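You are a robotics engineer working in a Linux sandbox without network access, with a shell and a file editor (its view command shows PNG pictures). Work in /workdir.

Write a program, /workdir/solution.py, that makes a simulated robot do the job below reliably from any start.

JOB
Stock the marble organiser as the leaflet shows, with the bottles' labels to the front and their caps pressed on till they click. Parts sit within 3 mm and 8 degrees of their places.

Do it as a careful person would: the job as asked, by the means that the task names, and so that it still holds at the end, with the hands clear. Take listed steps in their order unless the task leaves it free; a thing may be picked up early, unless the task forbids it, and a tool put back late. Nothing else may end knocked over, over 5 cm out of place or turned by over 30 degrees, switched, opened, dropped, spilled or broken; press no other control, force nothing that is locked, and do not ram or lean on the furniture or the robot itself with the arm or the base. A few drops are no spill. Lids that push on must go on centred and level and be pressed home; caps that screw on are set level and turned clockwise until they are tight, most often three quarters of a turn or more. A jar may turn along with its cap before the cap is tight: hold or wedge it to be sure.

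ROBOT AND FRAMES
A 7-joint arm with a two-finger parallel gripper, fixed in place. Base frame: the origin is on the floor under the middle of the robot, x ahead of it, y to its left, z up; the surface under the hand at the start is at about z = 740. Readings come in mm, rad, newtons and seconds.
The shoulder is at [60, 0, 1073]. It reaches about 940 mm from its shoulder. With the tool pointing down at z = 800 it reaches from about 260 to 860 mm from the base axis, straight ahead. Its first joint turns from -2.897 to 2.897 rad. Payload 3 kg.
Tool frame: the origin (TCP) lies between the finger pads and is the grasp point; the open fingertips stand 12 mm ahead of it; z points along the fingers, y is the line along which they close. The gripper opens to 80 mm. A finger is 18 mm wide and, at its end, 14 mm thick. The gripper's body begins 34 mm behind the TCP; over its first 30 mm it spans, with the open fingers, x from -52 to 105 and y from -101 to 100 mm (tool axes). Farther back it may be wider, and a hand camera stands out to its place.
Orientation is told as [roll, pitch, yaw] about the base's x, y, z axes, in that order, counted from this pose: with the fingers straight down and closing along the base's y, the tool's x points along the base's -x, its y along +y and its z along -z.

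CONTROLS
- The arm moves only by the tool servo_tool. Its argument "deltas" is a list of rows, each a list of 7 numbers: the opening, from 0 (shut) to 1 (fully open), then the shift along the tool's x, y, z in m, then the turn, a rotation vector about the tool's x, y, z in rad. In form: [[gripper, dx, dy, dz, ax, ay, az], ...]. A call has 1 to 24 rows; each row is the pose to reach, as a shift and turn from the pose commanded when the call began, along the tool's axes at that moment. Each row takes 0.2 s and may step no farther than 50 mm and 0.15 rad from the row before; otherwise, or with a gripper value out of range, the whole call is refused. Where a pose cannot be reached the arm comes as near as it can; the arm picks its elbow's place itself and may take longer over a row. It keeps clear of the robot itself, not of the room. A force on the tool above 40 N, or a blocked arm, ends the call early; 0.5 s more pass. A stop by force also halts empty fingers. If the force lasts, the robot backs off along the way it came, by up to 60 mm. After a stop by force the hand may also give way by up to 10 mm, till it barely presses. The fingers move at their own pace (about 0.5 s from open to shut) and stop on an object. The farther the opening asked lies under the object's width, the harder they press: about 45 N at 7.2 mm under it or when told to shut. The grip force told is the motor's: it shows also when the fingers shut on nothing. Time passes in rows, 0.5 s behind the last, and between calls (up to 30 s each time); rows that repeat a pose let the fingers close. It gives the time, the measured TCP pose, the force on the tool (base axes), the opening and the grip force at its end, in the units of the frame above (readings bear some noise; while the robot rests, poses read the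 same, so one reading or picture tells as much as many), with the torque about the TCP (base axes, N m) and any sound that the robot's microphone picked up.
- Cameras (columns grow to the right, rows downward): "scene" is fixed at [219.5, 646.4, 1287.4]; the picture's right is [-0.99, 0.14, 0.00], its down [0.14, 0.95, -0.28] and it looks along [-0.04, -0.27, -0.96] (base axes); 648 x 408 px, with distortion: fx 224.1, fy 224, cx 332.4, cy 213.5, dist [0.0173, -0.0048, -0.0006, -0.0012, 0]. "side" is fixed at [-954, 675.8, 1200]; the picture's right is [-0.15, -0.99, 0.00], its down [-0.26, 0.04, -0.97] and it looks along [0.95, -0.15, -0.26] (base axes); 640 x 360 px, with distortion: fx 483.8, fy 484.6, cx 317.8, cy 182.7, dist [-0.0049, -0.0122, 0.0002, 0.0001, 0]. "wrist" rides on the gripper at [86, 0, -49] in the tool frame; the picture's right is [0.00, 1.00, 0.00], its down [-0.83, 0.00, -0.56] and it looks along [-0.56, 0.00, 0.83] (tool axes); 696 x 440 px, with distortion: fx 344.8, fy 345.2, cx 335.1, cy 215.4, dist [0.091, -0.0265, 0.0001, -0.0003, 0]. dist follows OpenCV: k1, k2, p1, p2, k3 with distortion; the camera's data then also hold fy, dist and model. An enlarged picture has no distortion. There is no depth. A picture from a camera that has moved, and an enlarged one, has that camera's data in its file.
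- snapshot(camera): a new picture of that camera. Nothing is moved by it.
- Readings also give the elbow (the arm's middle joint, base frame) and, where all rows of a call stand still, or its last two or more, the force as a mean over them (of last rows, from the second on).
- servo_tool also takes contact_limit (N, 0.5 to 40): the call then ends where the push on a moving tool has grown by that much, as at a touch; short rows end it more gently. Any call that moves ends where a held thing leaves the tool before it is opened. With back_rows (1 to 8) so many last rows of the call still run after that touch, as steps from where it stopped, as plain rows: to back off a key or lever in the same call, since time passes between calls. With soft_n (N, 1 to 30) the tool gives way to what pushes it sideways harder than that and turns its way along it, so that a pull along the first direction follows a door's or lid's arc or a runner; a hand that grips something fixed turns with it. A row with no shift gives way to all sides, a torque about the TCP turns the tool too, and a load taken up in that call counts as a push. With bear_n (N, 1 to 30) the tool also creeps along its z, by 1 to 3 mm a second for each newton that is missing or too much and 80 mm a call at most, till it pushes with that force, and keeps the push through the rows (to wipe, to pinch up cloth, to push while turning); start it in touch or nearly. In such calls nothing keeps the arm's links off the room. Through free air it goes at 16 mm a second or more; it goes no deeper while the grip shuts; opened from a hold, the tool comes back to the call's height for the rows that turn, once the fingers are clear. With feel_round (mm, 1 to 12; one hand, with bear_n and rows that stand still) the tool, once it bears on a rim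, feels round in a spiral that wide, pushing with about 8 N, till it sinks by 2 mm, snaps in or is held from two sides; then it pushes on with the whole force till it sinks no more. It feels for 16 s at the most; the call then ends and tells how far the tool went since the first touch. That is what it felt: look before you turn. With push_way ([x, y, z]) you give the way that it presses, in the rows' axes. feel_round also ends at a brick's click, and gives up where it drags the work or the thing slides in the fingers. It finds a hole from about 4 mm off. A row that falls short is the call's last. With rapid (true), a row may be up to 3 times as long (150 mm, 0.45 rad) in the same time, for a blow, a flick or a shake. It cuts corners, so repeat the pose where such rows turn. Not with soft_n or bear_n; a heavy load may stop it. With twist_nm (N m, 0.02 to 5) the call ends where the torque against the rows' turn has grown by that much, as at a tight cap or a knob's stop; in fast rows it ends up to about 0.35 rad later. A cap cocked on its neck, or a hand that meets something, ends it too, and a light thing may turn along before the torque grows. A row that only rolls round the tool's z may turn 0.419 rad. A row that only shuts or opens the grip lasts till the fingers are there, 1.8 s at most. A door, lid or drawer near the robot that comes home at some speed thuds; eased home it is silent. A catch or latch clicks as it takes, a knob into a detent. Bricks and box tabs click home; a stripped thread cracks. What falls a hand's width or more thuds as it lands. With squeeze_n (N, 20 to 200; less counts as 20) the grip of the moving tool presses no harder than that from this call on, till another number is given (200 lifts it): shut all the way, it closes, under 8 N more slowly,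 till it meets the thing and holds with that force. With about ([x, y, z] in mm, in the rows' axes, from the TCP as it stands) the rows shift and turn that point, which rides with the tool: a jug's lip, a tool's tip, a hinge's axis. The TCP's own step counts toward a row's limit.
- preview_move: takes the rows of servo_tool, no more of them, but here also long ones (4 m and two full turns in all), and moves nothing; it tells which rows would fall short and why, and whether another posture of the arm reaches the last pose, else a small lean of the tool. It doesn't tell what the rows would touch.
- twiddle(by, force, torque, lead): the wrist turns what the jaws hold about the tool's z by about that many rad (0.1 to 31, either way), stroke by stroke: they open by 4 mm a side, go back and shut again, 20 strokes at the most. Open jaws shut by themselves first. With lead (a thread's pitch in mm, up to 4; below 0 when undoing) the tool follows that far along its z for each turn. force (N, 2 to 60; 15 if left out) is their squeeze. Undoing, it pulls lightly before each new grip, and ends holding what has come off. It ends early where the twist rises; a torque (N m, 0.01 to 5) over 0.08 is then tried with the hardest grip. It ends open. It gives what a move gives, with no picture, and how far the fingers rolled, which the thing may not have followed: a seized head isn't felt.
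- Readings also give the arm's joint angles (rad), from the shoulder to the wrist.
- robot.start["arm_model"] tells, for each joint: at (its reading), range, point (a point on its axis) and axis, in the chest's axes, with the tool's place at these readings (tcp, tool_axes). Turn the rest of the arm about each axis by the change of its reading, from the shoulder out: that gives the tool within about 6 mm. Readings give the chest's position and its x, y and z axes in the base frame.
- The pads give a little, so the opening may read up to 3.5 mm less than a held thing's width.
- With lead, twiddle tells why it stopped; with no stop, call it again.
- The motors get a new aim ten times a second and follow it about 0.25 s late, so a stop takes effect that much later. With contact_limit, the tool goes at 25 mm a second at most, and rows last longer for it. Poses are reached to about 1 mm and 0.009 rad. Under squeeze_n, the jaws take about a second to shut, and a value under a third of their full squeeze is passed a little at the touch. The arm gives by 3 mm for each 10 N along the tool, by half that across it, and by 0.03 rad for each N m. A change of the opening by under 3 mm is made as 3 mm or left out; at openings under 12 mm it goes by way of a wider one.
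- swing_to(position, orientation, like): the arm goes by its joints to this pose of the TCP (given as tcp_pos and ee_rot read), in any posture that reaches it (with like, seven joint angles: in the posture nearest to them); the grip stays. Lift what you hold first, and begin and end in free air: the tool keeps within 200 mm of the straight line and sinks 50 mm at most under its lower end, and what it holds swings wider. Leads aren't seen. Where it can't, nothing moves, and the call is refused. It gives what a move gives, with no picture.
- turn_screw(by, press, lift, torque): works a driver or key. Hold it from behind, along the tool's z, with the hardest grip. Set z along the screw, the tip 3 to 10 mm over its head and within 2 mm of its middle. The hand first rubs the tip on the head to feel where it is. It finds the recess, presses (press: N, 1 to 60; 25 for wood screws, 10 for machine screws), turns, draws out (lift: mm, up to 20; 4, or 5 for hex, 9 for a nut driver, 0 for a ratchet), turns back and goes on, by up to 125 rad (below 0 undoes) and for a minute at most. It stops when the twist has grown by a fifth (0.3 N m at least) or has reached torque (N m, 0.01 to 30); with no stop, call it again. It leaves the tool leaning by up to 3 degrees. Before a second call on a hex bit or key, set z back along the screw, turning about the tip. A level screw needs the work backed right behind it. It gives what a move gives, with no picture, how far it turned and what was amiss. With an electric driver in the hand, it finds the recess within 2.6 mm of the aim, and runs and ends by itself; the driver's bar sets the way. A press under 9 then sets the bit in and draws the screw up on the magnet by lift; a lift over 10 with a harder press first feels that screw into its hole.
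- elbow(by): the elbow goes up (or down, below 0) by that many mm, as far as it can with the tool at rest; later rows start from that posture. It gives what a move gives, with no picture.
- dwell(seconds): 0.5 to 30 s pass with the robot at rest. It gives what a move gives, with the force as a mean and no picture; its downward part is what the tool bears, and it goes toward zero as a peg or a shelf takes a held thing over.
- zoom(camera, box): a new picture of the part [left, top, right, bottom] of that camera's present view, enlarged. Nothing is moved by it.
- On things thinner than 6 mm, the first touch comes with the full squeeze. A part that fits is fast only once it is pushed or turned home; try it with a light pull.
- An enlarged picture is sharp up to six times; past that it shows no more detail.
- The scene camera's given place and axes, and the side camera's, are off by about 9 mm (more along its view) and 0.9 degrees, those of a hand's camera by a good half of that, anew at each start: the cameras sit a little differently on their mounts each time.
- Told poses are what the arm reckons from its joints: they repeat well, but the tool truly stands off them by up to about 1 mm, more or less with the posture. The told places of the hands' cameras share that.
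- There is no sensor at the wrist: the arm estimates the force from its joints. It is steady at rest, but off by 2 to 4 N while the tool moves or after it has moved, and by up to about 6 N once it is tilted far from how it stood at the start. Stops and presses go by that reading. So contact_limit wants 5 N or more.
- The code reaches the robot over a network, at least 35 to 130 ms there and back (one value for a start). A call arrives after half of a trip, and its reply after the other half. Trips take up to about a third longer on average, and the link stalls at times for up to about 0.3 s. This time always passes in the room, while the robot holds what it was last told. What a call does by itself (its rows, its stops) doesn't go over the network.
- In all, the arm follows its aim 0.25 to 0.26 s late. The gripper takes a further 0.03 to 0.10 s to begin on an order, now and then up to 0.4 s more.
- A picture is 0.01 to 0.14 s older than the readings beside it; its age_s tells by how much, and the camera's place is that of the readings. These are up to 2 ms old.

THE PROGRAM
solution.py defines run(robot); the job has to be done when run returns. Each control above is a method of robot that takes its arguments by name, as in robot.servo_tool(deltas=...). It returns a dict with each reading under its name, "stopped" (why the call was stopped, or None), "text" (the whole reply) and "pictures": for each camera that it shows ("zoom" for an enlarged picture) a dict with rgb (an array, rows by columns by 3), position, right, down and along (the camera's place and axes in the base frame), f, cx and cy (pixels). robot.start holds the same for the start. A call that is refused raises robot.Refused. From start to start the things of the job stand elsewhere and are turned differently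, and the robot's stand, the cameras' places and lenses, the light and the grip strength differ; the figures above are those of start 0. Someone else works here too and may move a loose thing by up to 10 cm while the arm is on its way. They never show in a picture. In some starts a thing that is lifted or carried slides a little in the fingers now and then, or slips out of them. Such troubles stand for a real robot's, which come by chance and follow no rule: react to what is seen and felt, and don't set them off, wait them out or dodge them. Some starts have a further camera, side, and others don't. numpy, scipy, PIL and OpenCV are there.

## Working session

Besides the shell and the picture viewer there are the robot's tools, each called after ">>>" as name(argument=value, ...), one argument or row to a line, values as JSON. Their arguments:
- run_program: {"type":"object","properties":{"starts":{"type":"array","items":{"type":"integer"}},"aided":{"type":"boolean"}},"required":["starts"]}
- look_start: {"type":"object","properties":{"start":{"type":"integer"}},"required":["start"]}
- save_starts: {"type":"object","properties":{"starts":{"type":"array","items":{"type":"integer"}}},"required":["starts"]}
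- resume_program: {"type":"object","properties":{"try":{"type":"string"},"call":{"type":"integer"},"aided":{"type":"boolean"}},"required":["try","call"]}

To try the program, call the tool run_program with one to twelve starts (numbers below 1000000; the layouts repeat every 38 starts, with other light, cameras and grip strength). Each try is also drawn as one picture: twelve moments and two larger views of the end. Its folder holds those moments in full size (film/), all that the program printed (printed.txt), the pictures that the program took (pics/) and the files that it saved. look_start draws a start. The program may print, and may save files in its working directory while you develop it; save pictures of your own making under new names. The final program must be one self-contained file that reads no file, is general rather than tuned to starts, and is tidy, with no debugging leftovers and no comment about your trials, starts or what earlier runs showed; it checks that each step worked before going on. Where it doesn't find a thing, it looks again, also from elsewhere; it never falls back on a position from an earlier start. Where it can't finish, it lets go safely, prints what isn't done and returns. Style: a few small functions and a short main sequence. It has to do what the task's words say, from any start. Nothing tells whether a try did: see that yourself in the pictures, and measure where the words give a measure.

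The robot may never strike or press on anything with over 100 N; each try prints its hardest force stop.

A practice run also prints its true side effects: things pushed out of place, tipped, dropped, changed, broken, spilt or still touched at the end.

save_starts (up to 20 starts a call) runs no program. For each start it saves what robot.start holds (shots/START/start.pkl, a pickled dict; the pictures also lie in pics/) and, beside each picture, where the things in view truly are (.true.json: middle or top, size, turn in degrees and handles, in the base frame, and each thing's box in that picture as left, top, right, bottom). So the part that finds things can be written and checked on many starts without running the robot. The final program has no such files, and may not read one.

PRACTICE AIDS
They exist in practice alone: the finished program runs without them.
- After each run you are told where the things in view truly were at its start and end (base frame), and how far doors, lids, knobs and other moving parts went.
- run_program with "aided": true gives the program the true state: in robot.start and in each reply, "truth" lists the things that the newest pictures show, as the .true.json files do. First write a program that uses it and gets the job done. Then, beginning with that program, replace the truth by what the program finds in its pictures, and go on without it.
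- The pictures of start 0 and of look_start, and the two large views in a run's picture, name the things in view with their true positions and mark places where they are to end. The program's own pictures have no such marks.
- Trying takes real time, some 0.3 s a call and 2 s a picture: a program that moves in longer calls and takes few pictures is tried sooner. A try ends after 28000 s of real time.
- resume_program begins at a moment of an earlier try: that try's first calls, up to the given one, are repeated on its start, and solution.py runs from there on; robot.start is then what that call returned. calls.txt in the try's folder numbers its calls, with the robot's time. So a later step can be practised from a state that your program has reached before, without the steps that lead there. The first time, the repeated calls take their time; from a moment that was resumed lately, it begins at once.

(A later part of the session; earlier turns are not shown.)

```bash
cd /workdir && ls && wc -l src/*.py && cat build.sh && cat ev2.py && cat lg.sh
```

```text
__pycache__
build.sh
col1.py
col2.py
dev.py
drop1.py
drop2.py
ed.py
ev.py
ev2.py
geo.py
hand.pkl
hand.py
lg.sh
lib0.py
mont.py
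org0.py
org1.pkl
org1.py
org2.pkl
org2.py
pics
r26.sh
rec.py
recal.pkl
runs
shots
solution.py
src
src_bak1
start0
survey_collector.py
t1.py
t10.py
t11.py
t12.py
t13.py
t14.py
t15.py
t16.py
t17.py
t18.py
t19.py
t2.py
t20.py
t21.py
t22.py
t23.py
t24.py
t25.py
t26.py
t27.py
t28.py
t29.py
t3.py
t30.py
t4.py
t5.py
t6.py
t6b.py
t7.py
t8.py
t9.py
tail.py
tile.py
truth.py
v
   15 src/a_head.py
  137 src/b_data.py
   58 src/c_geom.py
  303 src/d_see.py
  138 src/e_kin.py
   96 src/e_lost.py
  148 src/f_plan.py
   77 src/g_arm.py
  395 src/h_job.py
 1367 total
#!/bin/bash
cd /workdir
if [ "$1" = final ]; then cat src/*.py > solution.py; else cat src/*.py tail.py > solution.py; fi
python3 -m py_compile solution.py && wc -l solution.py
import sys,re
for d in sys.argv[1:]:
    print('==',d)
    for l in open(d+'/log.txt'):
        l=re.sub(r' t=\d+ cpu=\d+','',l.rstrip()); l=re.sub(r' +',' ',l)
        if re.search(r'PRINT|find ->|tumble ->|parking ->|REFUSED|Traceback|STOP.*(40|block)',l):
            l=re.sub(r'grasp .*width','w',l); l=re.sub(r'parking -> (\[.*?\]) rv\[.*?\]',r'parking \1',l); print(l[:150])
lg () 
{ 
    grep -v 'label_turn' runs/$1/log.txt | awk -F'[][ ]' -v a=$2 -v b=$3 '$2>=a && $2<=b' | sed 's/ cpu=[0-9]*//; s/  */ /g; s/stopped in row/row/; s/the force on the tool changed.*/TOUCH/' | cut -c1-${4:-190}
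}
```

```bash
cd /workdir && cat src/a_head.py src/b_data.py | cut -c1-220 && cat src/c_geom.py
```

```text
"""Stocks the marble organiser: finds each part with the wrist camera, sets it in its recess, checks it.

Lengths are in mm and angles in rad. Poses are 4 x 4 matrices in the base frame. The organiser's frame
lies on the table under its middle, with x to the right and y to the back as seen from its front.
"""
from dataclasses import dataclass, replace
from functools import cached_property
from itertools import chain, islice, product

import cv2
import numpy as np
from scipy.ndimage import gaussian_filter1d, maximum_filter1d, uniform_filter1d
from scipy.spatial import ConvexHull
from scipy.spatial.transform import Rotation



# ---------------------------------------------------------------- the things

TABLE = 740.0
SLAB, RIM, FLOOR = 18.0, 16.8, 6.0
LABEL = np.radians(124)

# Ranges of hue (degrees), saturation and brightness, the last two as logarithms against the table's grey.
COLOURS = {
    'green': (95, 135, 0.22, 9, -9, 9), 'yellow': (67, 90, 0.40, 9, -9, 9), 'wood': (47, 67, 0.28, 0.9, -9, 9),
    'orange': (15, 47, 0.48, 9, -9, 9), 'brown': (12, 44, 0.13, 0.48, -9, 0.1), 'pink': (-25, 8, 0.23, 9, -9, 9),
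    'purple': (-90, -40, 0.14, 9, -9, 9), 'navy': (-140, -110, 0.11, 9, -9, 0), 'blue': (-168, -140, 0.25, 9, -9, 9),
    'teal': (160, 192, 0.19, 9, -9, 9), 'black': (0, 360, 0, 0.12, -9, -0.45),
    'smoke': (135, 210, 0.045, 0.19, -0.9, 0.1), 'white': (30, 90, 0.05, 0.28, -0.25, 9)}


def drum(width, low, high, top_width=None):
    """A round block: its lower and its upper ring of corners."""
    angles = np.linspace(0, 2 * np.pi, 32, endpoint=False)
    return np.array([np.c_[np.cos(angles) * w / 2, np.sin(angles) * w / 2, 0 * angles + z]
                     for w, z in ((width, low), (top_width or width, high))])


def box(length, width, low, high, x=0.0, y=0.0):
    corners = np.array([[1, -1], [1, 1], [-1, 1], [-1, -1]]) * [length / 2, width / 2] + [x, y]
    return np.array([np.c_[corners, [z] * 4] for z in (low, high)])


def arc(width, z, span=2 * np.pi):
    """Points on an arc about -y, with the arc's direction and the outward normal at each."""
    angles = np.linspace(-span / 2, span / 2, int(span * width / 5))
    out = np.c_[np.sin(angles), -np.cos(angles), 0 * angles]
    return np.array([out * width / 2 + [0, 0, z], np.cross([0, 0, 1], out), out])


def label_edges():
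    sides = [arc(28.2, z, LABEL)[:, [0, -1]] for z in np.arange(19, 48, 1.5)]
    for side in sides:
        side[1] = 0, 0, 1
    return np.hstack([arc(28.2, 18, LABEL), arc(28.2, 48, LABEL), *sides])


def mouth_edge(width, z, way=1):
    edge = arc(width, z)
    edge[2] = 0, 0, way
    return edge


@dataclass(eq=False)
class Thing:
    """Convex blocks, the body first, in a frame at the middle of the foot; a printed front faces -y."""
    name: str
    colour: str
    blocks: list
    grip: tuple = ()        # width between the fingers, then heights of the grasp point, the best first
    place: tuple = ()       # of the foot, in the frame of the host
    host: 'Thing' = None
    lean: float = 0.0       # towards the front as it is set in, to keep the hand off the bottles
    marks: np.ndarray = None    # further edges on its faces
    pose: np.ndarray = None

    @property
    def round(self):
        return self.blocks[0].shape[1] > 4

    @property
    def labelled(self):
        return self.name.endswith('bottle')

    @property
    def corners(self):
        return np.vstack([block.reshape(-1, 3) for block in self.blocks])

    @property
    def height(self):
        return self.corners[:, 2].max()

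    @cached_property
    def centre(self):
        """Height of the centre of mass."""
        volumes = [np.ptp(block, axis=(0, 1)).prod() for block in self.blocks]
        return np.average([block[..., 2].mean() for block in self.blocks], weights=volumes)

    @property
    def middle(self):
        return shift(*apply(self.pose, [0, 0, self.height / 2]))

    @property
    def lowest(self):
        return apply(self.pose, self.corners)[:, 2].min()

    @property
    def closure(self):
        return self.host is not None and self.host.host is not None

    @property
    def goal(self):
        return self.host.pose @ shift(*self.place)


def stock_list(organiser):
    """The parts in the leaflet's order."""
    def part(name, colour, blocks, grip, x, y, lean=0.0, marks=None):
        return Thing(name, colour, blocks, grip, (x, y, FLOOR), organiser, lean, marks)

    bottle, label = [drum(28, 1.5, 53), drum(28, 53, 55.5, 15.5), drum(14, 55.5, 67)], label_edges()
    bottles = [part(name + ' bottle', colour, bottle, (28, 42, 48), x, 72, marks=label) for name, colour, x in (
        ('shampoo', 'green', -140), ('conditioner', 'blue', -92), ('bath gel', 'yellow', -44), ('lotion', 'pink', 4))]
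    caps = [Thing('cap', 'black', [drum(21.6, 0.6, 15.4)], (21, 15, 18), (0, 0, 58), host, marks=mouth_edge(15.5, 0.3, -1))
            for host in bottles]
    glasses = [part('glass', 'smoke', [drum(53.9, 0.8, 77)], (54, 64, 72), x, 66, marks=mouth_edge(48, 77.3))
               for x in (62, 132)]
    flats = [part('dental kit', 'black', [box(149.6, 19.6, 0.3, 34)], (20, 30, 36), -76, 16, 0.12),
             part('comb', 'purple', [box(149.6, 13.6, 0.3, 40)], (14, 34, 41), -76, -26, 0.07),
             part('shower cap', 'brown', [box(51.6, 17.6, 0.3, 51.8)], (18, 40, 48), -122, -70),
             part('sewing kit', 'teal', [box(63.6, 17.6, 0.3, 43.8)], (18, 34, 42), -38, -70),
             part('card', 'white', [box(64, 3, 0, 55.7)], (3, 46, 52), 98, 4)]
    jars = [part('cotton pad jar', 'navy', [drum(50, 1, 43.2)], (50, 32, 40), 54, -56, marks=mouth_edge(45.2, 43.8)),
            part('bath salts jar', 'orange', [drum(42, 1, 53.2)], (42, 40, 48), 130, -60, marks=mouth_edge(37.3, 53.8))]
    lid = [drum(49.8, 7.5, 10.8), drum(15.8, 10.8, 24), drum(40, 0, 7.5, 43)]
    lids = [Thing('bamboo lid', 'wood', lid, (15, 25, 28), (0, 0, 37), jars[0]),
            Thing('cork', 'wood', [drum(40.6, 8.4, 19.8), drum(33, 0, 8.4, 35)], (41, 22, 25), (0, 0, 46), jars[1])]
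    return bottles + caps + glasses + flats + jars + lids


def furnish():
    """The organiser, the leaflet, the card's stand and the parts, all still without a pose."""
    organiser = Thing('organiser', 'white', [box(344, 212, SLAB, SLAB)])
    parts = stock_list(organiser)
    for part in parts:
        if not part.closure:
            length, width = np.ptp(part.corners, axis=0)[:2].round() + 2
            rim = drum(width, RIM, RIM) if part.round else box(length, width, RIM, RIM)
            organiser.blocks.append(rim + [*part.place[:2], 0])
    leaflet = Thing('leaflet', 'white', [np.array([box(405, 170, 3, 3, y=85)[0], box(405, 4, 275, 275, y=168)[0]])])
    return organiser, leaflet, Thing('stand', 'wood', [box(85, 31, 0, 14)]), parts


# ---------------------------------------------------------------- poses

DOWN = np.diag([-1.0, 1, -1, 1])
inv, norm = np.linalg.inv, np.linalg.norm


def shift(x=0.0, y=0.0, z=0.0):
    pose = np.eye(4)
    pose[:3, 3] = x, y, z
    return pose


def turn(x=0.0, y=0.0, z=0.0):
    pose = np.eye(4)
    pose[:3, :3] = cv2.Rodrigues(np.array([x, y, z], float))[0]
    return pose


def nudge(step):
    """Pose from three shifts and a rotation vector."""
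    return shift(*step[:3]) @ turn(*step[3:])


def standing(x, y, z=0.0, yaw=0.0):
    return shift(x, y, z) @ turn(z=yaw)


def apply(pose, points):
    """Points moved by a pose, or by each of a stack of poses."""
    moved = np.asarray(points, float) @ np.swapaxes(pose[..., :3, :3], -1, -2)
    return moved + (pose[:3, 3] if pose.ndim == 2 else pose[:, None, :3, 3])


def rotvec(pose):
    return Rotation.from_matrix(pose[..., :3, :3]).as_rotvec()


def yaw_of(pose):
    return np.arctan2(pose[1, 0] - pose[0, 1], pose[0, 0] + pose[1, 1])


def tilt_of(pose):
    return np.arccos(np.clip(pose[..., 2, 2], -1, 1))


def wrap(angle, middle=0.0):
    return (angle - middle + np.pi) % (2 * np.pi) - np.pi + middle


def unit(vectors):
    return vectors / (norm(vectors, axis=-1, keepdims=True) + 1e-9)


def apart(a, b):
    """Level distance between two poses."""
    return norm(a[:2, 3] - b[:2, 3])
```

```bash
cd /workdir && cat src/d_see.py
```

```text
# ---------------------------------------------------------------- pictures

def sample(image, pixels, how=cv2.INTER_LINEAR):
    """Values of an image at a two-dimensional array of pixel places; zero outside it."""
    return cv2.remap(image, pixels.astype(np.float32), None, how)


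class View:
    """A picture with the place of its camera and the things of the hand that show in it."""

    def __init__(self, picture, fingers=(), mount=np.eye(4), bias=np.zeros(3)):
        self.told = shift(*(picture['position'] - bias))
        self.told[:3, :3] = Rotation.from_matrix(np.c_[picture['right'], picture['down'], picture['along']]).as_matrix()
        self.pose = self.told @ mount
        self.focal, self.middle = [picture['f'], picture.get('fy', picture['f'])], [picture['cx'], picture['cy']]
        self.lens = picture.get('dist', [0] * 5)
        self.image = np.float32(picture['rgb'] / 255) ** 2.2
        self.free = np.zeros(self.image.shape[:2], np.uint8)
        self.free[2:-2, 2:-2] = 1
        for block in fingers:
            self.paint(self.free, block, 0)

    def project(self, points):
        local = (points - self.pose[:3, 3]) @ self.pose[:3, :3]
        flat = local[..., :2] / np.maximum(local[..., 2:], 1)
        x, y = np.clip(flat[..., 0], -1.3, 1.3), np.clip(flat[..., 1], -1, 1)
        r2, (k1, k2, p1, p2) = x * x + y * y, self.lens[:4]
        radial = r2 * (k1 + k2 * r2) + 2 * (p1 * y + p2 * x)
        return (flat + np.stack([x * radial + p2 * r2, y * radial + p1 * r2], -1)) * self.focal + self.middle

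    def paint(self, mask, corners, value):
        corners = corners.reshape(-1, 3)
        if ((corners - self.pose[:3, 3]) @ self.pose[:3, 2]).max() > 1:
            hull = cv2.convexHull(np.int32(np.clip(self.project(corners), -30000, 30000).round()))
            cv2.fillConvexPoly(mask, hull, value)

    def takes_in(self, thing):
        at = self.project(apply(thing.pose, thing.corners))
        return (at.max(0) > 0).all() and (at.min(0) < self.free.shape[::-1]).all()

    def name_colours(self, grey):
        """Gives each pixel the number of its colour in COLOURS, counted from 1."""
        r, g, b = np.moveaxis(np.log(cv2.blur(self.image, (3, 3)) / grey + 0.02) / 2.2, 2, 0)
        hue, strength, light = np.degrees(np.arctan2(g - b, r - g)), np.hypot(r - g, g - b), (r + g + b) / 3
        self.colours = np.zeros_like(self.free)
        for number, (h0, h1, s0, s1, l0, l1) in enumerate(COLOURS.values(), 1):
            within = ((hue - h0) % 360 <= h1 - h0) & (s0 <= strength) & (strength < s1) & (l0 < light) & (light < l1)
            self.colours[within] = number
        self.colours[(self.image.max(2) > 0.9) & (strength < 0.1)] = len(COLOURS)

    def shows(self, colour):
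        return np.uint8(self.colours == 1 + list(COLOURS).index(colour))

    def covered(self, things):
        mask = np.zeros_like(self.free)
        for thing in things:
            for block in thing.blocks if thing.pose is not None else ():
                self.paint(mask, apply(thing.pose, block), 1)
        return mask

    def open_to(self, thing, others):
        """Mask of the picture where nothing is known to stand in front of a thing."""
        return self.free & ~self.covered(o for o in others if o is not thing and hides(o, thing, self.pose))


def hides(other, thing, camera):
    if other.pose is None or other.name == 'organiser':
        return False
    above = other.lowest - thing.lowest
    return (thing.name == 'organiser' or above > 25
            or above > -25 and apart(other.middle, camera) < apart(thing.middle, camera))


def block_edges(block, eye, step):
    """Points along the edges of a convex block that show from eye, and the edges' directions."""
    low, high = block
    after = np.roll(block, -1, 1)
    facing = (np.cross(after[0] - low, high - low) * (eye - low)).sum(1) > 0
    top, foot, side = facing | (eye[2] > high[0, 2]), facing | (eye[2] < low[0, 2]), facing != np.roll(facing, 1)
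    starts, ends = np.r_[high[top], low[foot], low[side]], np.r_[after[1][top], after[0][foot], high[side]]
    counts = np.ceil(norm(ends - starts, axis=1) / step).astype(int)
    edge = np.repeat(np.arange(len(counts)), counts)
    share = (np.arange(len(edge)) - (np.cumsum(counts) - counts)[edge] + 0.5) / counts[edge]
    return starts[edge] + share[:, None] * (ends - starts)[edge], unit(ends - starts)[edge]


def brim(thing):
    """The height up to which a thing is hidden by the recess or the jar that it stands in."""
    foot = thing.pose[2, 3] if tilt_of(thing.pose) < 0.45 else 0
    if 1.5 < foot - TABLE < SLAB - 2:
        return TABLE + SLAB + 1
    return foot + 7 if thing.colour == 'wood' and foot > TABLE + 30 else 0


def outline(view, thing, others):
    """The edge points of a thing (in its own frame) that a view shows, and their normals in the picture."""
    mask, eye, found = view.open_to(thing, others), apply(inv(thing.pose), view.pose[:3, 3]), []
    edges = [(*block_edges(block, eye, max(2.5, np.ptp(block[..., 1]) / 40)), block)
             for block in sorted(thing.blocks, key=lambda block: abs(block[..., 2].mean() - eye[2]))]
    if thing.marks is not None:
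        points, ways, out = thing.marks
        facing = (unit(eye - points) * out).sum(1) > 0.25
        edges[:0] = [(points[facing], ways[facing], None)] * facing.any().item()
    for points, ways, block in edges:
        at = view.project(apply(thing.pose, points))
        normals = unit(view.project(apply(thing.pose, points + 0.1 * ways)) - at)[:, ::-1] * [1, -1]
        across = at[:, None] + normals[:, None] * np.array([-3, 0, 3])[:, None]
        keep = sample(mask, across, cv2.INTER_NEAREST).all(1) & (apply(thing.pose, points)[:, 2] > brim(thing))
        found.append((points[keep], normals[keep]))
        if block is not None and np.ptp(block[..., 2]):
            view.paint(mask, apply(thing.pose, block), 0)
    return [np.vstack(column) for column in zip(*found)]


def contrast(view, at, normals, offsets):
    """How sharply the colour changes at these offsets along each normal."""
    line = at[:, None] + np.r_[offsets[:2] - 1, offsets, offsets[-2:] + 1][:, None] * normals[:, None]
    colours = sum(sample(view.image, line + k * normals[:, None, ::-1] * [1, -1]) for k in (-1, 0, 1)) / 3
    level = uniform_filter1d(colours.mean(2, keepdims=True), 31, axis=1)[:, 2:-2]
    change = 110 * (colours[:, 4:] - colours[:, :-4]) / np.sqrt(level + 0.005)
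    return np.sqrt((change ** 2).mean(2) + 3 * change.var(2))


def edge_pixels(sights, pose, mount_step):
    """Where the edge points fall for this pose of their thing and this step of the camera on its mount."""
    return np.vstack([view.project(apply(view.pose @ inv(view.pose @ nudge(mount_step)) @ pose, points))
                      for view, points, _ in sights])


def search_step(strength, slopes, spread):
    """The step within about this spread that lays the most edge points on strong edges."""
    rows, middle = np.arange(len(slopes)), strength.shape[1] // 2
    best, random = np.zeros(len(spread)), np.random.default_rng(0)
    for scale in (1, 0.35, 0.12):
        steps = best + np.r_[[0 * best], random.uniform(-scale, scale, (1500, len(spread)))] * spread
        near = gaussian_filter1d(strength / (strength + 15), max(1, scale * middle / 10), axis=1)
        hits = np.clip(2 * steps @ slopes.T + middle + 0.5, 0, 2 * middle).astype(int)
        best = steps[near[rows, hits].sum(1).argmax()]
    return best


def settle_step(strength, slopes, spread, offsets):
    """The small step that pulls the edge points onto the edges next to them."""
    rows, step = np.arange(len(slopes)), np.zeros(len(spread))
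    before, after = np.roll(strength, 1, 1), np.roll(strength, -1, 1)
    peaks = np.where((strength > before) & (strength >= after), strength ** 2 / (strength ** 2 + 200), 0)
    peaks[:, [0, -1]] = 0
    peaks *= strength / (strength.max(1, keepdims=True) + 1e-3)
    places = offsets + 0.25 * (after - before) / np.maximum(2 * strength - before - after, 1e-3)
    for width in np.geomspace(offsets[-1] * 0.7, 0.8, 8):
        pull = peaks / (1 + ((places - (slopes @ step)[:, None]) / width) ** 2) ** 2
        nearest = pull.argmax(1)
        weighted = slopes.T * pull[rows, nearest]
        step = np.linalg.solve(weighted @ slopes + np.diag(4 / spread ** 2), weighted @ places[rows, nearest])
    return step


def align(thing, views, others, spread, widths=(0, 4, 3), pivot=None):
    """Moves a thing so that its edges lie on those in the views; returns the share of them that do.

    spread tells how far it may be off along and about the axes of pivot (else its own); six more terms
    free the camera on its mount. widths tells how many pixels far each pass looks; 0 searches the spread.
    """
    spread = np.r_[spread, np.zeros(12 - len(spread))]
    terms, pivot = np.flatnonzero(spread), thing.pose if pivot is None else pivot

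    def moved(step):
        return pivot @ nudge(step[:6]) @ inv(pivot) @ thing.pose

    for width in widths:
        sights = [(view, *outline(view, thing, others)) for view in views if view.takes_in(thing)]
        sights = [sight for sight in sights if len(sight[1]) > 8]
        if not sights:
            return 0.0
        at, normals = edge_pixels(sights, thing.pose, np.zeros(6)), np.vstack([sight[2] for sight in sights])
        slopes = np.array([((edge_pixels(sights, moved(step), step[6:]) - at) * normals).sum(1) * 1e4
                           for step in np.eye(12)[terms] * 1e-4]).T
        far = width or int(np.clip(np.percentile(abs(slopes) @ spread[terms], 80), 4, 70))
        offsets = np.arange(-far, far + 0.1, 0.5)
        strength = np.vstack([contrast(view, view.project(apply(thing.pose, points)), normal, offsets)
                              for view, points, normal in sights])
        step = np.zeros(12)
        step[terms] = (settle_step(strength, slopes, spread[terms], offsets) if width
                       else search_step(strength, slopes, spread[terms]))
        thing.pose = moved(step)
        for view in views:
            view.pose = view.pose @ nudge(step[6:])
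    peak = strength[:, abs(offsets) <= 1].max(1)
    return np.sum((peak > 6) & (peak > 0.9 * strength.max(1))) / (len(peak) + 10)


def colour_share(thing, views, others):
    """The share of a thing's visible face that has its colour, and how many pixels of it are visible."""
    hits = total = 0
    for view in views:
        mask = view.covered([thing]) & view.open_to(thing, others)
        hits, total = hits + np.count_nonzero(mask & view.shows(thing.colour)), total + np.count_nonzero(mask)
    return hits / (total + 1), total


def label_turn(bottle, views, others):
    """The turn about its axis that brings a bottle's -y to the middle of its label."""
    angles = np.radians(np.arange(-180, 180, 2))
    normals = np.c_[np.sin(angles), -np.cos(angles), 0 * angles]
    points = apply(bottle.pose, 14 * normals[:, None] + np.outer(np.arange(22, 42, 2), [0, 0, 1]))
    paper, weight = np.zeros((2, len(angles)))
    for view in views:
        sight, pixels = view.pose[:3, 3] - points, view.project(points)
        facing = (unit(sight) * (normals @ bottle.pose[:3, :3].T)[:, None]).sum(2) - 0.15
        worth = sample(view.open_to(bottle, others), pixels) * facing.clip(0) * (300 / norm(sight, axis=2)) ** 2
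        paper += (worth * (1 - 2 * sample(np.float32(view.shows(bottle.colour)), pixels))).sum(1)
        weight += worth.sum(1)
    fit = np.clip((LABEL / 2 - abs(wrap(angles - angles[:, None]))) / 0.25, -1, 1) @ (paper / (weight + 1))
    return angles[fit.argmax()]


# ---------------------------------------------------------------- finding things

CELL = 3.0
GRID = np.dstack(np.meshgrid(np.arange(-700, 700, CELL), np.arange(-215, 520, CELL), 0.0))


def table_grey(views, frame):
    spots = apply(frame, GRID[10:170:6, 50:-50:6])
    return np.median(np.vstack([sample(v.image, v.project(spots))[sample(v.free, v.project(spots)) > 0]
                                for v in views]), axis=0)


def organiser_guess(view, organiser):
    """The best match in a view for the slab with its dark recesses: its score and its pose."""
    step = 4.0
    plane = np.dstack(np.meshgrid(np.arange(-300, 1100, step), np.arange(-1000, 1000, step), TABLE + SLAB))
    grey = sample(np.sqrt(view.image.mean(2)) * view.free, view.project(plane))
    matches = []
    for yaw in np.radians(np.arange(-180, 180, 3)):
        window, pattern = np.zeros((2, 111, 111), np.float32)
        for image, block, value in [(window, box(368, 236, 0, 0), 1), (pattern, organiser.blocks[0], 1),
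                                    *((pattern, rim, 0) for rim in organiser.blocks[1:])]:
            cv2.fillConvexPoly(image, np.int32((apply(turn(z=yaw), block[0])[:, :2] / step + 55).round()), value)
        n = window.sum()
        pattern = (pattern - pattern.sum() / n) * window
        variance = cv2.filter2D(grey ** 2, -1, window) - cv2.filter2D(grey, -1, window) ** 2 / n
        score = cv2.filter2D(grey, -1, pattern) / np.sqrt((pattern ** 2).sum() * (variance.clip(0) + n * 4e-4))
        matches.append((score.max(), standing(*plane.reshape(-1, 3)[score.argmax(), :2], TABLE, yaw)))
    return max(matches, key=lambda match: match[0])


def colour_map(thing, points, views, others):
    """How well the views agree that there is the thing's colour at each of an array of points."""
    tally, organiser = np.zeros((*points.shape[:-1], 2), np.float32), others[0]
    alike = ([replace(organiser, blocks=organiser.blocks[1:])] if thing.colour in ('black', 'smoke')
             else [o for o in others if o is not thing and o.colour == thing.colour])
    for view in views:
        clear = view.free & ~view.covered(alike + [o for o in others if o is not thing and o.grip])
        pixels = view.project(points.reshape(-1, *points.shape[-2:]))
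        tally += sample(cv2.merge([view.shows(thing.colour) & clear, clear]), pixels, cv2.INTER_NEAREST).reshape(tally.shape)
    return (tally[..., 0] / (tally[..., 1] + 0.7)) ** 2


def footprint_kernel(corners):
    """A kernel that rewards colour within a footprint and punishes it in a band around."""
    half = int(abs(corners).max() / CELL) + 5
    inside = np.zeros((2 * half + 1,) * 2, np.uint8)
    cv2.fillConvexPoly(inside, cv2.convexHull(np.int32((corners / CELL + half).round())), 1)
    band = cv2.dilate(inside, np.ones((9, 9))) - cv2.dilate(inside, np.ones((3, 3)))
    return np.float32(inside / inside.sum() - 0.7 * band / band.sum())


def candidates(thing, views, others, on_slab=False):
    """Likely poses of a thing on the table, by its colour and footprint, the likeliest first."""
    body, turns = thing.blocks[0], np.radians([0] if thing.round else np.arange(0, 180, 6))
    if thing.name == 'leaflet':
        body, turns = box(405, 60, 5, 40, y=45), np.radians(np.arange(-40, 41, 4))
    frame, heights = others[0].pose, np.interp([0.2, 0.5, 0.8], [0, 1], [body[..., 2].min(), body[..., 2].max()])
    floor = GRID + [0, 0, SLAB] * (abs(GRID) < others[0].corners.max(0)).all(2, keepdims=True)
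    agreement = colour_map(thing, apply(frame, floor + np.outer(heights, [0, 0, 1])[:, None, None]), views, others).mean(0)
    scores = np.array([cv2.filter2D(agreement, -1, footprint_kernel(apply(turn(z=yaw), body.reshape(-1, 3))[:, :2]))
                       for yaw in turns])
    for other in others[on_slab:]:
        if other is not thing and other.pose is not None and (thing.name, other.name) != ('card', 'stand'):
            cells = np.int32(((apply(inv(frame) @ other.pose, other.corners) - GRID[0, 0])[:, :2] / CELL).round())
            taken = cv2.fillConvexPoly(np.zeros(GRID.shape[:2], np.uint8), cv2.convexHull(cells), 1)
            scores[:, cv2.dilate(taken, None) > 0] = -1
    while scores.max() > 0.06:
        k, row, column = np.unravel_index(scores.argmax(), scores.shape)
        yield frame @ standing(*GRID[row, column, :2], 4 * (thing.name == 'card'), turns[k])
        scores[:, norm(GRID - GRID[row, column], axis=2) < 25] = -1


def spot(thing, views, others):
    """Sets a thing's pose to the candidate that fits the views best, or to None if none fits."""
    best, best_pose, far = 0.45, None, 25 if thing.name == 'leaflet' else 6
    for pose in islice(candidates(thing, views, others), 6):
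        trial = replace(thing, pose=pose, marks=None if thing.labelled else thing.marks)
        support = align(trial, views, others, [far, far, 0, 0, 0, 0 if thing.round else 0.12], (0, 0, 4, 3))
        if support > best and colour_share(trial, views, others)[0] > 0.2:
            best, best_pose = support, trial.pose
        if best > 0.7:
            break
    thing.pose = best_pose
    return best
```

```bash
cd /workdir && cat src/e_kin.py src/e_lost.py src/f_plan.py
```

```text
# ---------------------------------------------------------------- the arm's geometry

SHOULDER = np.array([60.0, 0, 1073])
UPPER_ARM, FOREARM, WRIST = np.array([82.5, 0, 316]), np.array([-82.5, 0, 384]), np.array([-88, 0, 206.9])
LINKS = [(SHOULDER, 2), ((), 1), ((), 2), (UPPER_ARM, 1), (FOREARM, 2), ((), 1), (WRIST, 2)]
REACH = 716.0


def link_poses(joints):
    """The poses of the seven links for each of a stack of postures; the last link's is the tool's."""
    poses = [np.eye(4)]
    for (offset, axis), angles in zip(LINKS, joints.T):
        link = np.tile(shift(*offset), (len(angles), 1, 1))
        link[:, :3, :3] = Rotation.from_rotvec(np.outer(angles, np.eye(3)[axis])).as_matrix()
        poses.append(poses[-1] @ link)
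    return np.array(poses[1:])


def flat_posture(poses):
    """Joint angles, as if the arm lay in one upright plane, and the wrist's place from the shoulder."""
    a, b, along = norm(UPPER_ARM), norm(FOREARM), poses[:, :3, 2]
    flange = poses[:, :3, 3] - WRIST[2] * along - SHOULDER
    across = unit(np.cross(flange, along))
    wrist = flange + WRIST[0] * np.cross(along, across)
    d = norm(wrist, axis=1)
    lean = -np.arccos(np.clip((a * a + d * d - b * b) / (2 * a * d), -1, 1)) - np.arcsin(UPPER_ARM[0] / a)
    bend = np.arccos(np.clip((d * d - a * a - b * b) / (2 * a * b), -1, 1))
    bend += np.arcsin(UPPER_ARM[0] / a) - np.arcsin(FOREARM[0] / b)
    pitch = np.arccos((wrist * along).sum(1) / d) - lean - bend
    spin = wrap(np.arctan2((across * poses[:, :3, 0]).sum(1), (across * poses[:, :3, 1]).sum(1)), -np.pi / 4)
    base = np.arctan2(wrist[:, 1], wrist[:, 0])
    return np.c_[base, lean + np.arccos(wrist[:, 2] / d), 0 * d, bend, 0 * d, pitch, spin], wrist


def posture(poses):
    """The joint angles next to the flat posture that reach each pose."""
    joints = flat_posture(poses)[0]
    for _ in range(12):
        links = link_poses(joints)
        axes = np.array([link[:, :3, axis] for link, (_, axis) in zip(links, LINKS)])
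        slopes = np.dstack([np.cross(axes, links[-1, :, :3, 3] - links[:, :, :3, 3]) / 300, axes]).transpose(1, 2, 0)
        miss = np.c_[(poses - links[-1])[:, :3, 3] / 300, rotvec(poses @ inv(links[-1]))]
        joints += np.clip((np.linalg.pinv(slopes, 0.01) @ miss[..., None])[..., 0], -0.25, 0.25)
    return joints


def in_reach(poses):
    joints, wrist = flat_posture(poses)
    d = norm(wrist, axis=1)
    return ((d < REACH) & (d > 225) & (norm(wrist[:, :2], axis=1) > 130) & (abs(joints[:, 0]) < 2.7)
            & (joints[:, 5] > -0.3) & (abs(joints[:, 6] + np.pi / 4) < 2.7))


# ---------------------------------------------------------------- clearance

def finger_blocks(opening, extra=0.0):
    return [box(18 + 2 * extra, width + 2 * extra, low, high + extra, y=side * (opening + width) / 2)
            for side in (-1, 1) for width, low, high in ((14.5, -8, 12), (20, -18, -8), (26, -34, -18))]


def skin(blocks, step=7.0):
    """Points spread over the faces of some blocks."""
    points = []
    for low, high in blocks:
        counts = np.ceil(norm(np.roll(low, -1, 0) - low, axis=1) / step).astype(int)
        low, high = (np.vstack([np.linspace(a, b, n, endpoint=False)
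                                for a, b, n in zip(ring, np.roll(ring, -1, 0), counts)]) for ring in (low, high))
        points.append(np.linspace(low, high, 2 + int(norm(high[0] - low[0]) / step)).reshape(-1, 3))
        points += [np.linspace(ring, ring.mean(0), 4)[1:3].reshape(-1, 3) for ring in (low, high)]
    return np.vstack(points)


HAND = np.r_[skin([box(40, 202, -46, -34), box(14, 202, -34, -34), box(24, 40, -60, -44, x=-41), box(40, 30, -84, -46, x=91)]),
             skin([box(64, 202, -108, -60), box(76, 30, -90, -60, x=38), drum(180, -145, -108)], 20)]


def hand_points(opening):
    return np.r_[HAND, skin(finger_blocks(opening), 5)]


class Relief:
    """Height maps of some things, with the things widened by each of three margins."""
    CELL, MARGINS = 1.5, (2, 6, 14)

    def __init__(self, things):
        slices = []
        for thing in things:
            for block in thing.blocks if thing.pose is not None else ():
                rings = np.linspace(*apply(thing.pose, block), 20 if thing.name == 'leaflet' else 2)
                slices += [np.r_[pair] for pair in zip(rings, rings[1:])]
        heights = np.zeros((1600, 1600), np.float32)
        for corners in sorted(slices, key=lambda c: c[:, 2].max()):
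            cv2.fillConvexPoly(heights, cv2.convexHull(self.cells(corners)), corners[:, 2].max())
        self.maps = [cv2.dilate(heights, cv2.getStructuringElement(cv2.MORPH_ELLIPSE, (2 * n + 1,) * 2))
                     for n in (round(margin / self.CELL) for margin in self.MARGINS)]

    def cells(self, points):
        return np.int32(np.clip(points[..., :2] / self.CELL + [500.5, 800.5], 0, 1599))

    def room(self, poses, points):
        """For each margin and each tool pose: how far these points and the wrist stay above the things."""
        wrist = flat_posture(poses)[1][:, None] + SHOULDER + drum(170, -80, -80)[0]
        points = np.concatenate([apply(poses, points), wrist], 1)
        cells = self.cells(points)
        room = np.array([(points[..., 2] - level[cells[..., 1], cells[..., 0]]).min(1) for level in self.maps])
        return np.where(points[..., 2].min(1) > TABLE + 1.5, room, -99)


def raised(poses, by):
    return shift(z=by) @ poses


def hand_costs(poses, opening, relief):
    """What it costs to bring the hand straight down to each pose: more the tighter, infinite if it can't be."""
    costs = np.full(poses.shape[:-2], np.inf)
    poses, flat = poses.reshape(-1, 4, 4), costs.reshape(-1)
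    for batch in np.array_split(np.flatnonzero(in_reach(poses) & in_reach(raised(poses, HOVER))), 6):
        if len(batch):
            room = relief.room(poses[batch], hand_points(opening))
            flat[batch] = (np.where(room[0] < 2, np.inf, 0) + 2 * np.clip(1 - room[1] / 6, 0, 1) + 0.6 * (room[2] < 12)
                           + 0.05 * abs(flat_posture(poses[batch])[0][:, 6]))
    return costs


def route(start, end, points, relief, middle):
    """Poses between which the arm can swing with these points of the hand well clear of the things."""
    options = []
    for via, level in product(([], [middle]), range(760, 1150, 25)):
        stops = np.array([raised(pose, max(0, level - pose[2, 3])) for pose in [start, *via, end]])
        joints = posture(stops)
        path = link_poses(np.vstack([np.linspace(a, b, 60) for a, b in zip(joints, joints[1:])]))[-1]
        room = min(relief.room(path, points)[2].min(), apply(path, points)[..., 2].min() - TABLE)
        options.append((in_reach(stops).all(), min(room, 22), -len(options), stops))
        if options[-1][:2] == (True, 22):
            break
    return max(options)[-1]


# ---------------------------------------------------------------- finding a part that has fallen

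SPACE = np.stack(np.meshgrid(*[np.arange(-120, 120, 2.5)] * 2, np.arange(0, 165, 2.5), indexing='ij'), -1)


def sites(part, views, others):
    """Places on the table or the slab where a part may lie, the likeliest first."""
    low, width, length = np.sort(np.ptp(part.blocks[0], axis=(0, 1)))
    flat = replace(part, blocks=[box(length, width, 0, low)], pose=None)
    return candidates(flat, views, [other for other in others if other is not part], on_slab=True)


def turned(part, pose, by):
    """A part's pose when it is turned about the middle of its body."""
    middle = shift(z=part.blocks[0][..., 2].mean())
    return pose @ middle @ by @ inv(middle)


def fill_space(part, space, site, rest, level):
    """The pose round a site in which a part best fills the space of its colour.

    The part lies on the given level, turned as rest tells; with no level it may lean in any way.
    """
    random, lean = np.random.default_rng(int(rest.sum() * 99)), level is None
    points = random.choice(skin(part.blocks, 4), 150) - [0, 0, part.height / 2]
    half, low = abs(points).max(0), TABLE if lean else level
    inner, outer = points * np.maximum(1 - 1.5 / half, 0), points * (1 + 6 / half)

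    def filled(points):
        cells = np.clip((points - site[:3, 3] - SPACE[0, 0, 0]) / 2.5 + 1.5, 0, np.array(space.shape) - 1)
        return space[tuple(cells.astype(int).transpose(2, 0, 1))].mean(1)

    poses, worth = np.tile(raised(site, 25) @ rest, (1500, 1, 1)), np.full(1500, -9.0)
    for scale in np.r_[20, np.geomspace(2, 0.1, 60)]:
        trials, steps = poses.copy(), random.normal(0, scale, (len(poses), 6))
        trials[:, :3, 3] += steps[:, :3] * min(3, (10 + half.max() / 4) / scale)
        trials[:, :3, :3] = Rotation.from_rotvec(steps[:, 3:] * [lean, lean, 1] / 6).as_matrix() @ poses[:, :3, :3]
        sunk = low - apply(trials, points)[..., 2].min(1)
        trials[:, 2, 3] += sunk.clip(0) if lean else sunk
        scores = (filled(apply(trials, inner)) - 0.7 * filled(apply(trials, outer))
                  - 0.04 * (norm((trials - site)[:, :2, 3], axis=1) / half.max()) ** 2)
        poses[scores > worth], worth = trials[scores > worth], np.maximum(scores, worth)
        best = np.argsort(-worth)[:max(30, int(len(poses) * 0.8))]
        poses, worth = poses[best], worth[best]
    return poses[0] @ shift(z=-part.height / 2)


def print_gain(part, views, others):
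    """How much more print a carton or card shows on the upper part of its faces than on the lower."""
    gain = 0
    for view in views:
        eye, clear = apply(inv(part.pose), view.pose[:3, 3]), view.open_to(part, others)
        y = np.sign(eye[1]) * part.grip[0] / 2
        bands = [np.stack(np.meshgrid(np.arange(-17, 17, 0.5), y, np.linspace(*band, 12) * part.height), -1)[0]
                 for band in ((0.66, 0.84), (0.16, 0.34))]
        pixels = [view.project(apply(part.pose, band)) for band in bands]
        upper, lower = (np.mean(abs(np.diff(sample(np.sqrt(view.image), at), axis=0)).mean(2) * sample(clear, at)[1:])
                        for at in pixels)
        gain += (upper - lower) * max(0, abs(unit(eye)[1]) - 0.2)
    return gain


def weigh(part, pose, views, others, spread):
    """Fits a part from a rough pose; returns the weight of the evidence, the share of its edges found and the pose."""
    trial = replace(part, pose=pose, marks=None if part.labelled else part.marks)
    align(trial, views, others, spread, (0, 0), trial.middle)
    share = align(trial, views, others, [3, 3, 1.5, 0.04, 0.04, 0.06], (5, 3, 3), trial.middle)
    share *= trial.lowest > TABLE - 3 and colour_share(trial, views, others)[0] > 0.12
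    count = sum(len(outline(view, trial, others)[0]) for view in views)
    return (share - 0.3) * count, share, trial.pose


def any_way_up(part, views, others, site):
    """The pose round a site, upright or not, that fits the views best, with the share of edges found."""
    site, fits, flips = shift(*site[:2, 3], TABLE), [], (0, np.pi)[:1 + part.round]
    space = np.pad(colour_map(part, site[:3, 3] + SPACE, views, others), 1)
    rests, free = [np.eye(4), turn(y=np.pi / 2), turn(x=np.pi / 2)], [5, 5, 5, 0.15, 0.15, 0.15]
    for rest, level in [*product(rests[:3 - part.round], (TABLE, TABLE + SLAB)), *product(rests, [None])]:
        rough = fill_space(part, space, site, rest, level)
        for pose in (turned(part, rough, turn(y=flip)) for flip in flips):
            pose = raised(pose, level - replace(part, pose=pose).lowest if level else 0)
            fits.append(weigh(part, pose, views, others, [7, 7, 0, 0, 0, 0.2] if level else free))
    for jolt in np.random.default_rng(0).normal(0, 0.2, (8, 3)):
        _, share, best = max(fits, key=lambda fit: fit[0])
        if 0.35 < share < 0.6:
            fits += [weigh(part, turned(part, best, turn(*jolt) @ turn(y=flip)), views, others, free) for flip in flips]
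    return max(fits, key=lambda fit: fit[0])[1:]


def print_up(part, views, others):
    """Of the poses that a carton's outline can't tell apart, the one with its print the right way up."""
    square = abs(np.ptp(part.corners[:, 0]) - part.height) < 2
    poses = [turned(part, part.pose, turn(y=k * np.pi / 2)) for k in range(0, 4, 1 if square else 2)]
    return max(poses, key=lambda pose: print_gain(replace(part, pose=pose), views, others))


# ---------------------------------------------------------------- choosing a grip

HOVER = 60.0
PARKING = 7.0     # what it costs to park a part and take it anew
WIDEST = 68.0     # what the fingers take with room to spare
UP = np.array([0, 0, 1.0])
PITCHES = np.array([turn(y=pitch) for pitch in np.radians(np.arange(0, 360, 3))])


@dataclass
class Plan:
    grasp: np.ndarray       # the tool in the part's frame, as it takes the part
    width: float            # of the part between the fingers
    opening: float
    hold: np.ndarray        # the same once the fingers have shut on the part
    target: np.ndarray      # where the part goes in its host's frame; None to park it for a better grip


def holds(part):
    """Tool poses on a part by heading and variant, and what each variant costs."""
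    length = np.ptp(part.corners[:, 0])
    variants = [(pitch, grip, x) for pitch in np.radians(np.arange(-45, 46, 7.5)) for grip in enumerate(part.grip[1:])
                for x in ({0, 7 * np.sign(pitch) * (abs(pitch) > 0.5)} if part.round
                          else np.array([0, -0.22, 0.22, -0.44, 0.44]) * (length - 10))]
    poses = np.array([shift(x, 0, height) @ turn(y=pitch) @ DOWN for pitch, (_, height), x in variants])
    costs = np.array([4 * abs(pitch) + 8 * pitch ** 2 + rank + abs(x) / (2 if part.round else 20)
                      for pitch, (rank, _), x in variants])
    return np.array([turn(z=yaw) @ poses for yaw in np.radians(np.arange(0, 360, 15 if part.round else 180))]), costs


def pick_costs(part, grasps, opening, around):
    costs = hand_costs(part.pose @ grasps, opening, around)
    fine = np.isfinite(costs)
    if fine.any():
        costs[fine] += np.where(Relief([part]).room(part.pose @ grasps[fine], hand_points(opening))[0] < 1, np.inf, 0)
    return costs


def seat(part):
    """The pose, in its host's frame, in which a part is let go."""
    return shift(*part.place) @ shift(z=7 + 25 * part.lean) @ turn(x=part.lean) @ shift(z=-7)


def choose(part, around):
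    """The cheapest way to take a part; a carton in a tight spot may be taken askew and parked first."""
    poses, costs = holds(part)
    drops = hand_costs(part.host.pose @ seat(part) @ poses, part.grip[0] + 7, around) + costs
    best, plan = np.inf, None
    for roll in np.radians([0] if part.round or part.name == 'card' else [0, -8, 8, -16, 16, -24, 24]):
        opening = min(80, part.grip[0] + 16 + 45 * abs(roll))
        grasps, held = (shift(y=6 * r, z=abs(r) * part.grip[0] / 2) @ turn(x=r) @ poses for r in (roll, roll / 2))
        ways = [(PARKING + 15 * abs(roll), None)] * (part.name != 'card')
        ways += [(np.roll(drops, -k, 0), seat(part) @ turn(z=2 * np.pi * k / len(poses)))
                 for k in range(0 if roll else 1 if part.labelled or part.name == 'card' else len(poses))]
        picks = pick_costs(part, grasps, opening, around) + costs
        for extra, target in ways:
            at = np.unravel_index((picks + extra).argmin(), picks.shape)
            if (picks + extra)[at] < best:
                best, plan = (picks + extra)[at], Plan(grasps[at], part.grip[0], opening, held[at], target)
        if best < PARKING:
            break
    return plan


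def rests(part, grasps, width):
    """Poses over the origin in which a part can be left on a table, and their costs for each of some grasps.

    The grasps close along one line, about which the part is turned. Let go, it tips on as long as that lowers its
    centre; each quarter turn that it is then still off upright costs more parking.
    """
    closing, level = grasps[0, :3, 1].round(9 if part.round else 0), np.eye(4)
    up = UP if abs(closing[2]) < 0.5 else np.array([1.0, 0, 0])
    level[:3, :3] = np.cross(closing, up), closing, up
    poses = PITCHES @ level @ shift(z=-part.centre)
    heights = -apply(poses, part.corners)[..., 2].min(1)
    poses[:, 2, 3] += heights
    starts = ends = np.arange(len(poses))
    for _ in range(30):
        ends = ends + np.argmin([heights.take(ends + k, mode='wrap') + 1e-3 * abs(k) for k in (-1, 0, 1)], 0) - 1
    _, y, z = poses[ends % len(poses), 2, :3].T
    turns = 1 - (z > 0.9) + (z < -0.5) + (abs(y) > 0.9) * (np.ptp(part.corners[:, 0]) > WIDEST)
    tools, tipping = poses @ grasps[:, None], abs(ends - starts) * 2 * np.pi / len(poses)
    body, fingers = ((tools[..., 2, :3] @ points.T).min(2) + tools[..., 2, 3]
                     for points in (HAND[ConvexHull(HAND).vertices], np.reshape(finger_blocks(width + 7), (-1, 3))))
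    costs = 2 * PARKING * maximum_filter1d(turns, 3, mode='wrap') + 12 * tipping + 3 * tilt_of(tools @ DOWN) ** 2
    return poses, np.where((body > 6) & (fingers > 2), costs + 2 * (body < 12), np.inf)


def side_holds(part):
    """For each line along which the fingers may close on a part: its width there, tool poses on it and their costs."""
    spin = turn(z=part.round * np.arctan2(part.pose[2, 1], part.pose[2, 0]))
    frames = [turn(z=yaw) for yaw in np.radians(np.arange(0, 360, 30 if part.round else 90))]
    for frame in spin @ [*frames, turn(x=np.pi / 2), turn(x=-np.pi / 2)]:
        body, across = apply(inv(frame), part.blocks[0].reshape(-1, 3)), part.corners @ frame[:3, 1]
        middle = frame @ shift(body[:, 0].mean(), (across.min() + across.max()) / 2, body[:, 2].mean())
        reach, skew = np.maximum(np.ptp(body, axis=0)[::2] / 2 - 3, 0.1), abs(part.pose[2] @ frame[:, 1])
        if np.ptp(across) < WIDEST and skew < 0.45:
            reach[0] = 3 if part.round else reach[0]
            spots = np.array([*product((-1, 0, 1) if part.round else (-1, -0.5, 0, 0.5, 1), (-1, -0.5, 0, 0.5, 1))])
            pitches = PITCHES[::2][tilt_of(part.pose @ frame @ PITCHES[::2] @ DOWN) < 1.05]
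            grasps = np.array([middle @ shift(x, 0, z) @ pitches @ shift(z=-back)
                               for x, z in spots * reach for back in (0, 5, 9)])
            costs = (abs(spots) == 1).sum(1) + norm(spots * reach, axis=1) / 30 + 6 * skew
            costs = np.add.outer(costs, (0, 1.2, 2.2)).reshape(-1, 1) + 3 * tilt_of(part.pose @ grasps @ DOWN) ** 2
            yield np.ptp(across), grasps.reshape(-1, 4, 4), costs.ravel()


def tumble(part, around):
    """The cheapest way to take a part that has fallen and to leave it nearer to upright, or at least in the open."""
    best, plan = np.inf, None
    for width, grasps, costs in side_holds(part):
        costs = costs + rests(part, grasps, width)[1].min(1)
        for opening, extra in (min(80, width + 16), 0), (width + 8, 3):
            hopeful = np.flatnonzero(costs + extra < best)
            totals = pick_costs(part, grasps[hopeful], opening, around) + costs[hopeful] + extra
            if totals.min(initial=np.inf) < best:
                grasp = grasps[hopeful[totals.argmin()]]
                best, plan = totals.min(), Plan(grasp, width, opening, grasp, None)
    return plan


def free_spots(size, near, around, frame):
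    """Places on the table with room all round, well within reach; the roomiest first."""
    spots = apply(frame, GRID[15:150:5, 60:-60:5].reshape(-1, 3))
    cells, radius = around.cells(spots), norm(spots[:, :2] - SHOULDER[:2], axis=1)
    room = cv2.distanceTransform(np.uint8(around.maps[0] == 0), cv2.DIST_L2, 5)[cells[:, 1], cells[:, 0]] * around.CELL
    usable = (room > size + 5) & (apply(inv(frame), spots)[:, 1] > size - 180) & (radius > 370) & (radius < 730)
    score = np.where(usable, np.minimum(room - size, 70) - 0.04 * norm(spots - near[:3, 3], axis=1), -np.inf)
    while np.isfinite(score.max()):
        yield spots[score.argmax()]
        score[norm(spots - spots[score.argmax()], axis=1) < 70] = -np.inf


def parking(part, hold, width, around, frame):
    """A free place on the table for a held part, with room for the hand now and, if it lies, from the other side."""
    poses, (prices,) = rests(part, inv(hold)[None], width)
    for rest in poses[prices.argsort()[:min(12, np.isfinite(prices).sum())]]:
        size = norm(apply(rest, part.corners)[:, :2], axis=1).max()
        spots = [*islice(free_spots(size, part.pose, around, frame), 8)] or [(*part.middle[:2, 3], TABLE)]
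        targets = np.array([[standing(*spot, yaw) @ rest for yaw in np.radians(np.arange(0, 360, 20))] for spot in spots])
        costs = hand_costs(targets @ inv(hold), width + 7, around)
        costs += (tilt_of(rest) > 1) * np.roll(costs, 9, 1).clip(0, 5) + np.linspace(0, 1.5, len(spots))[:, None]
        targets = targets.reshape(-1, 4, 4)
        spins = flat_posture(np.r_[[part.pose], targets] @ inv(hold))[0][:, 6]
        if np.isfinite(costs).any():
            return targets[(costs.ravel() + 0.5 * abs(spins[1:] - spins[0])).argmin()]
```

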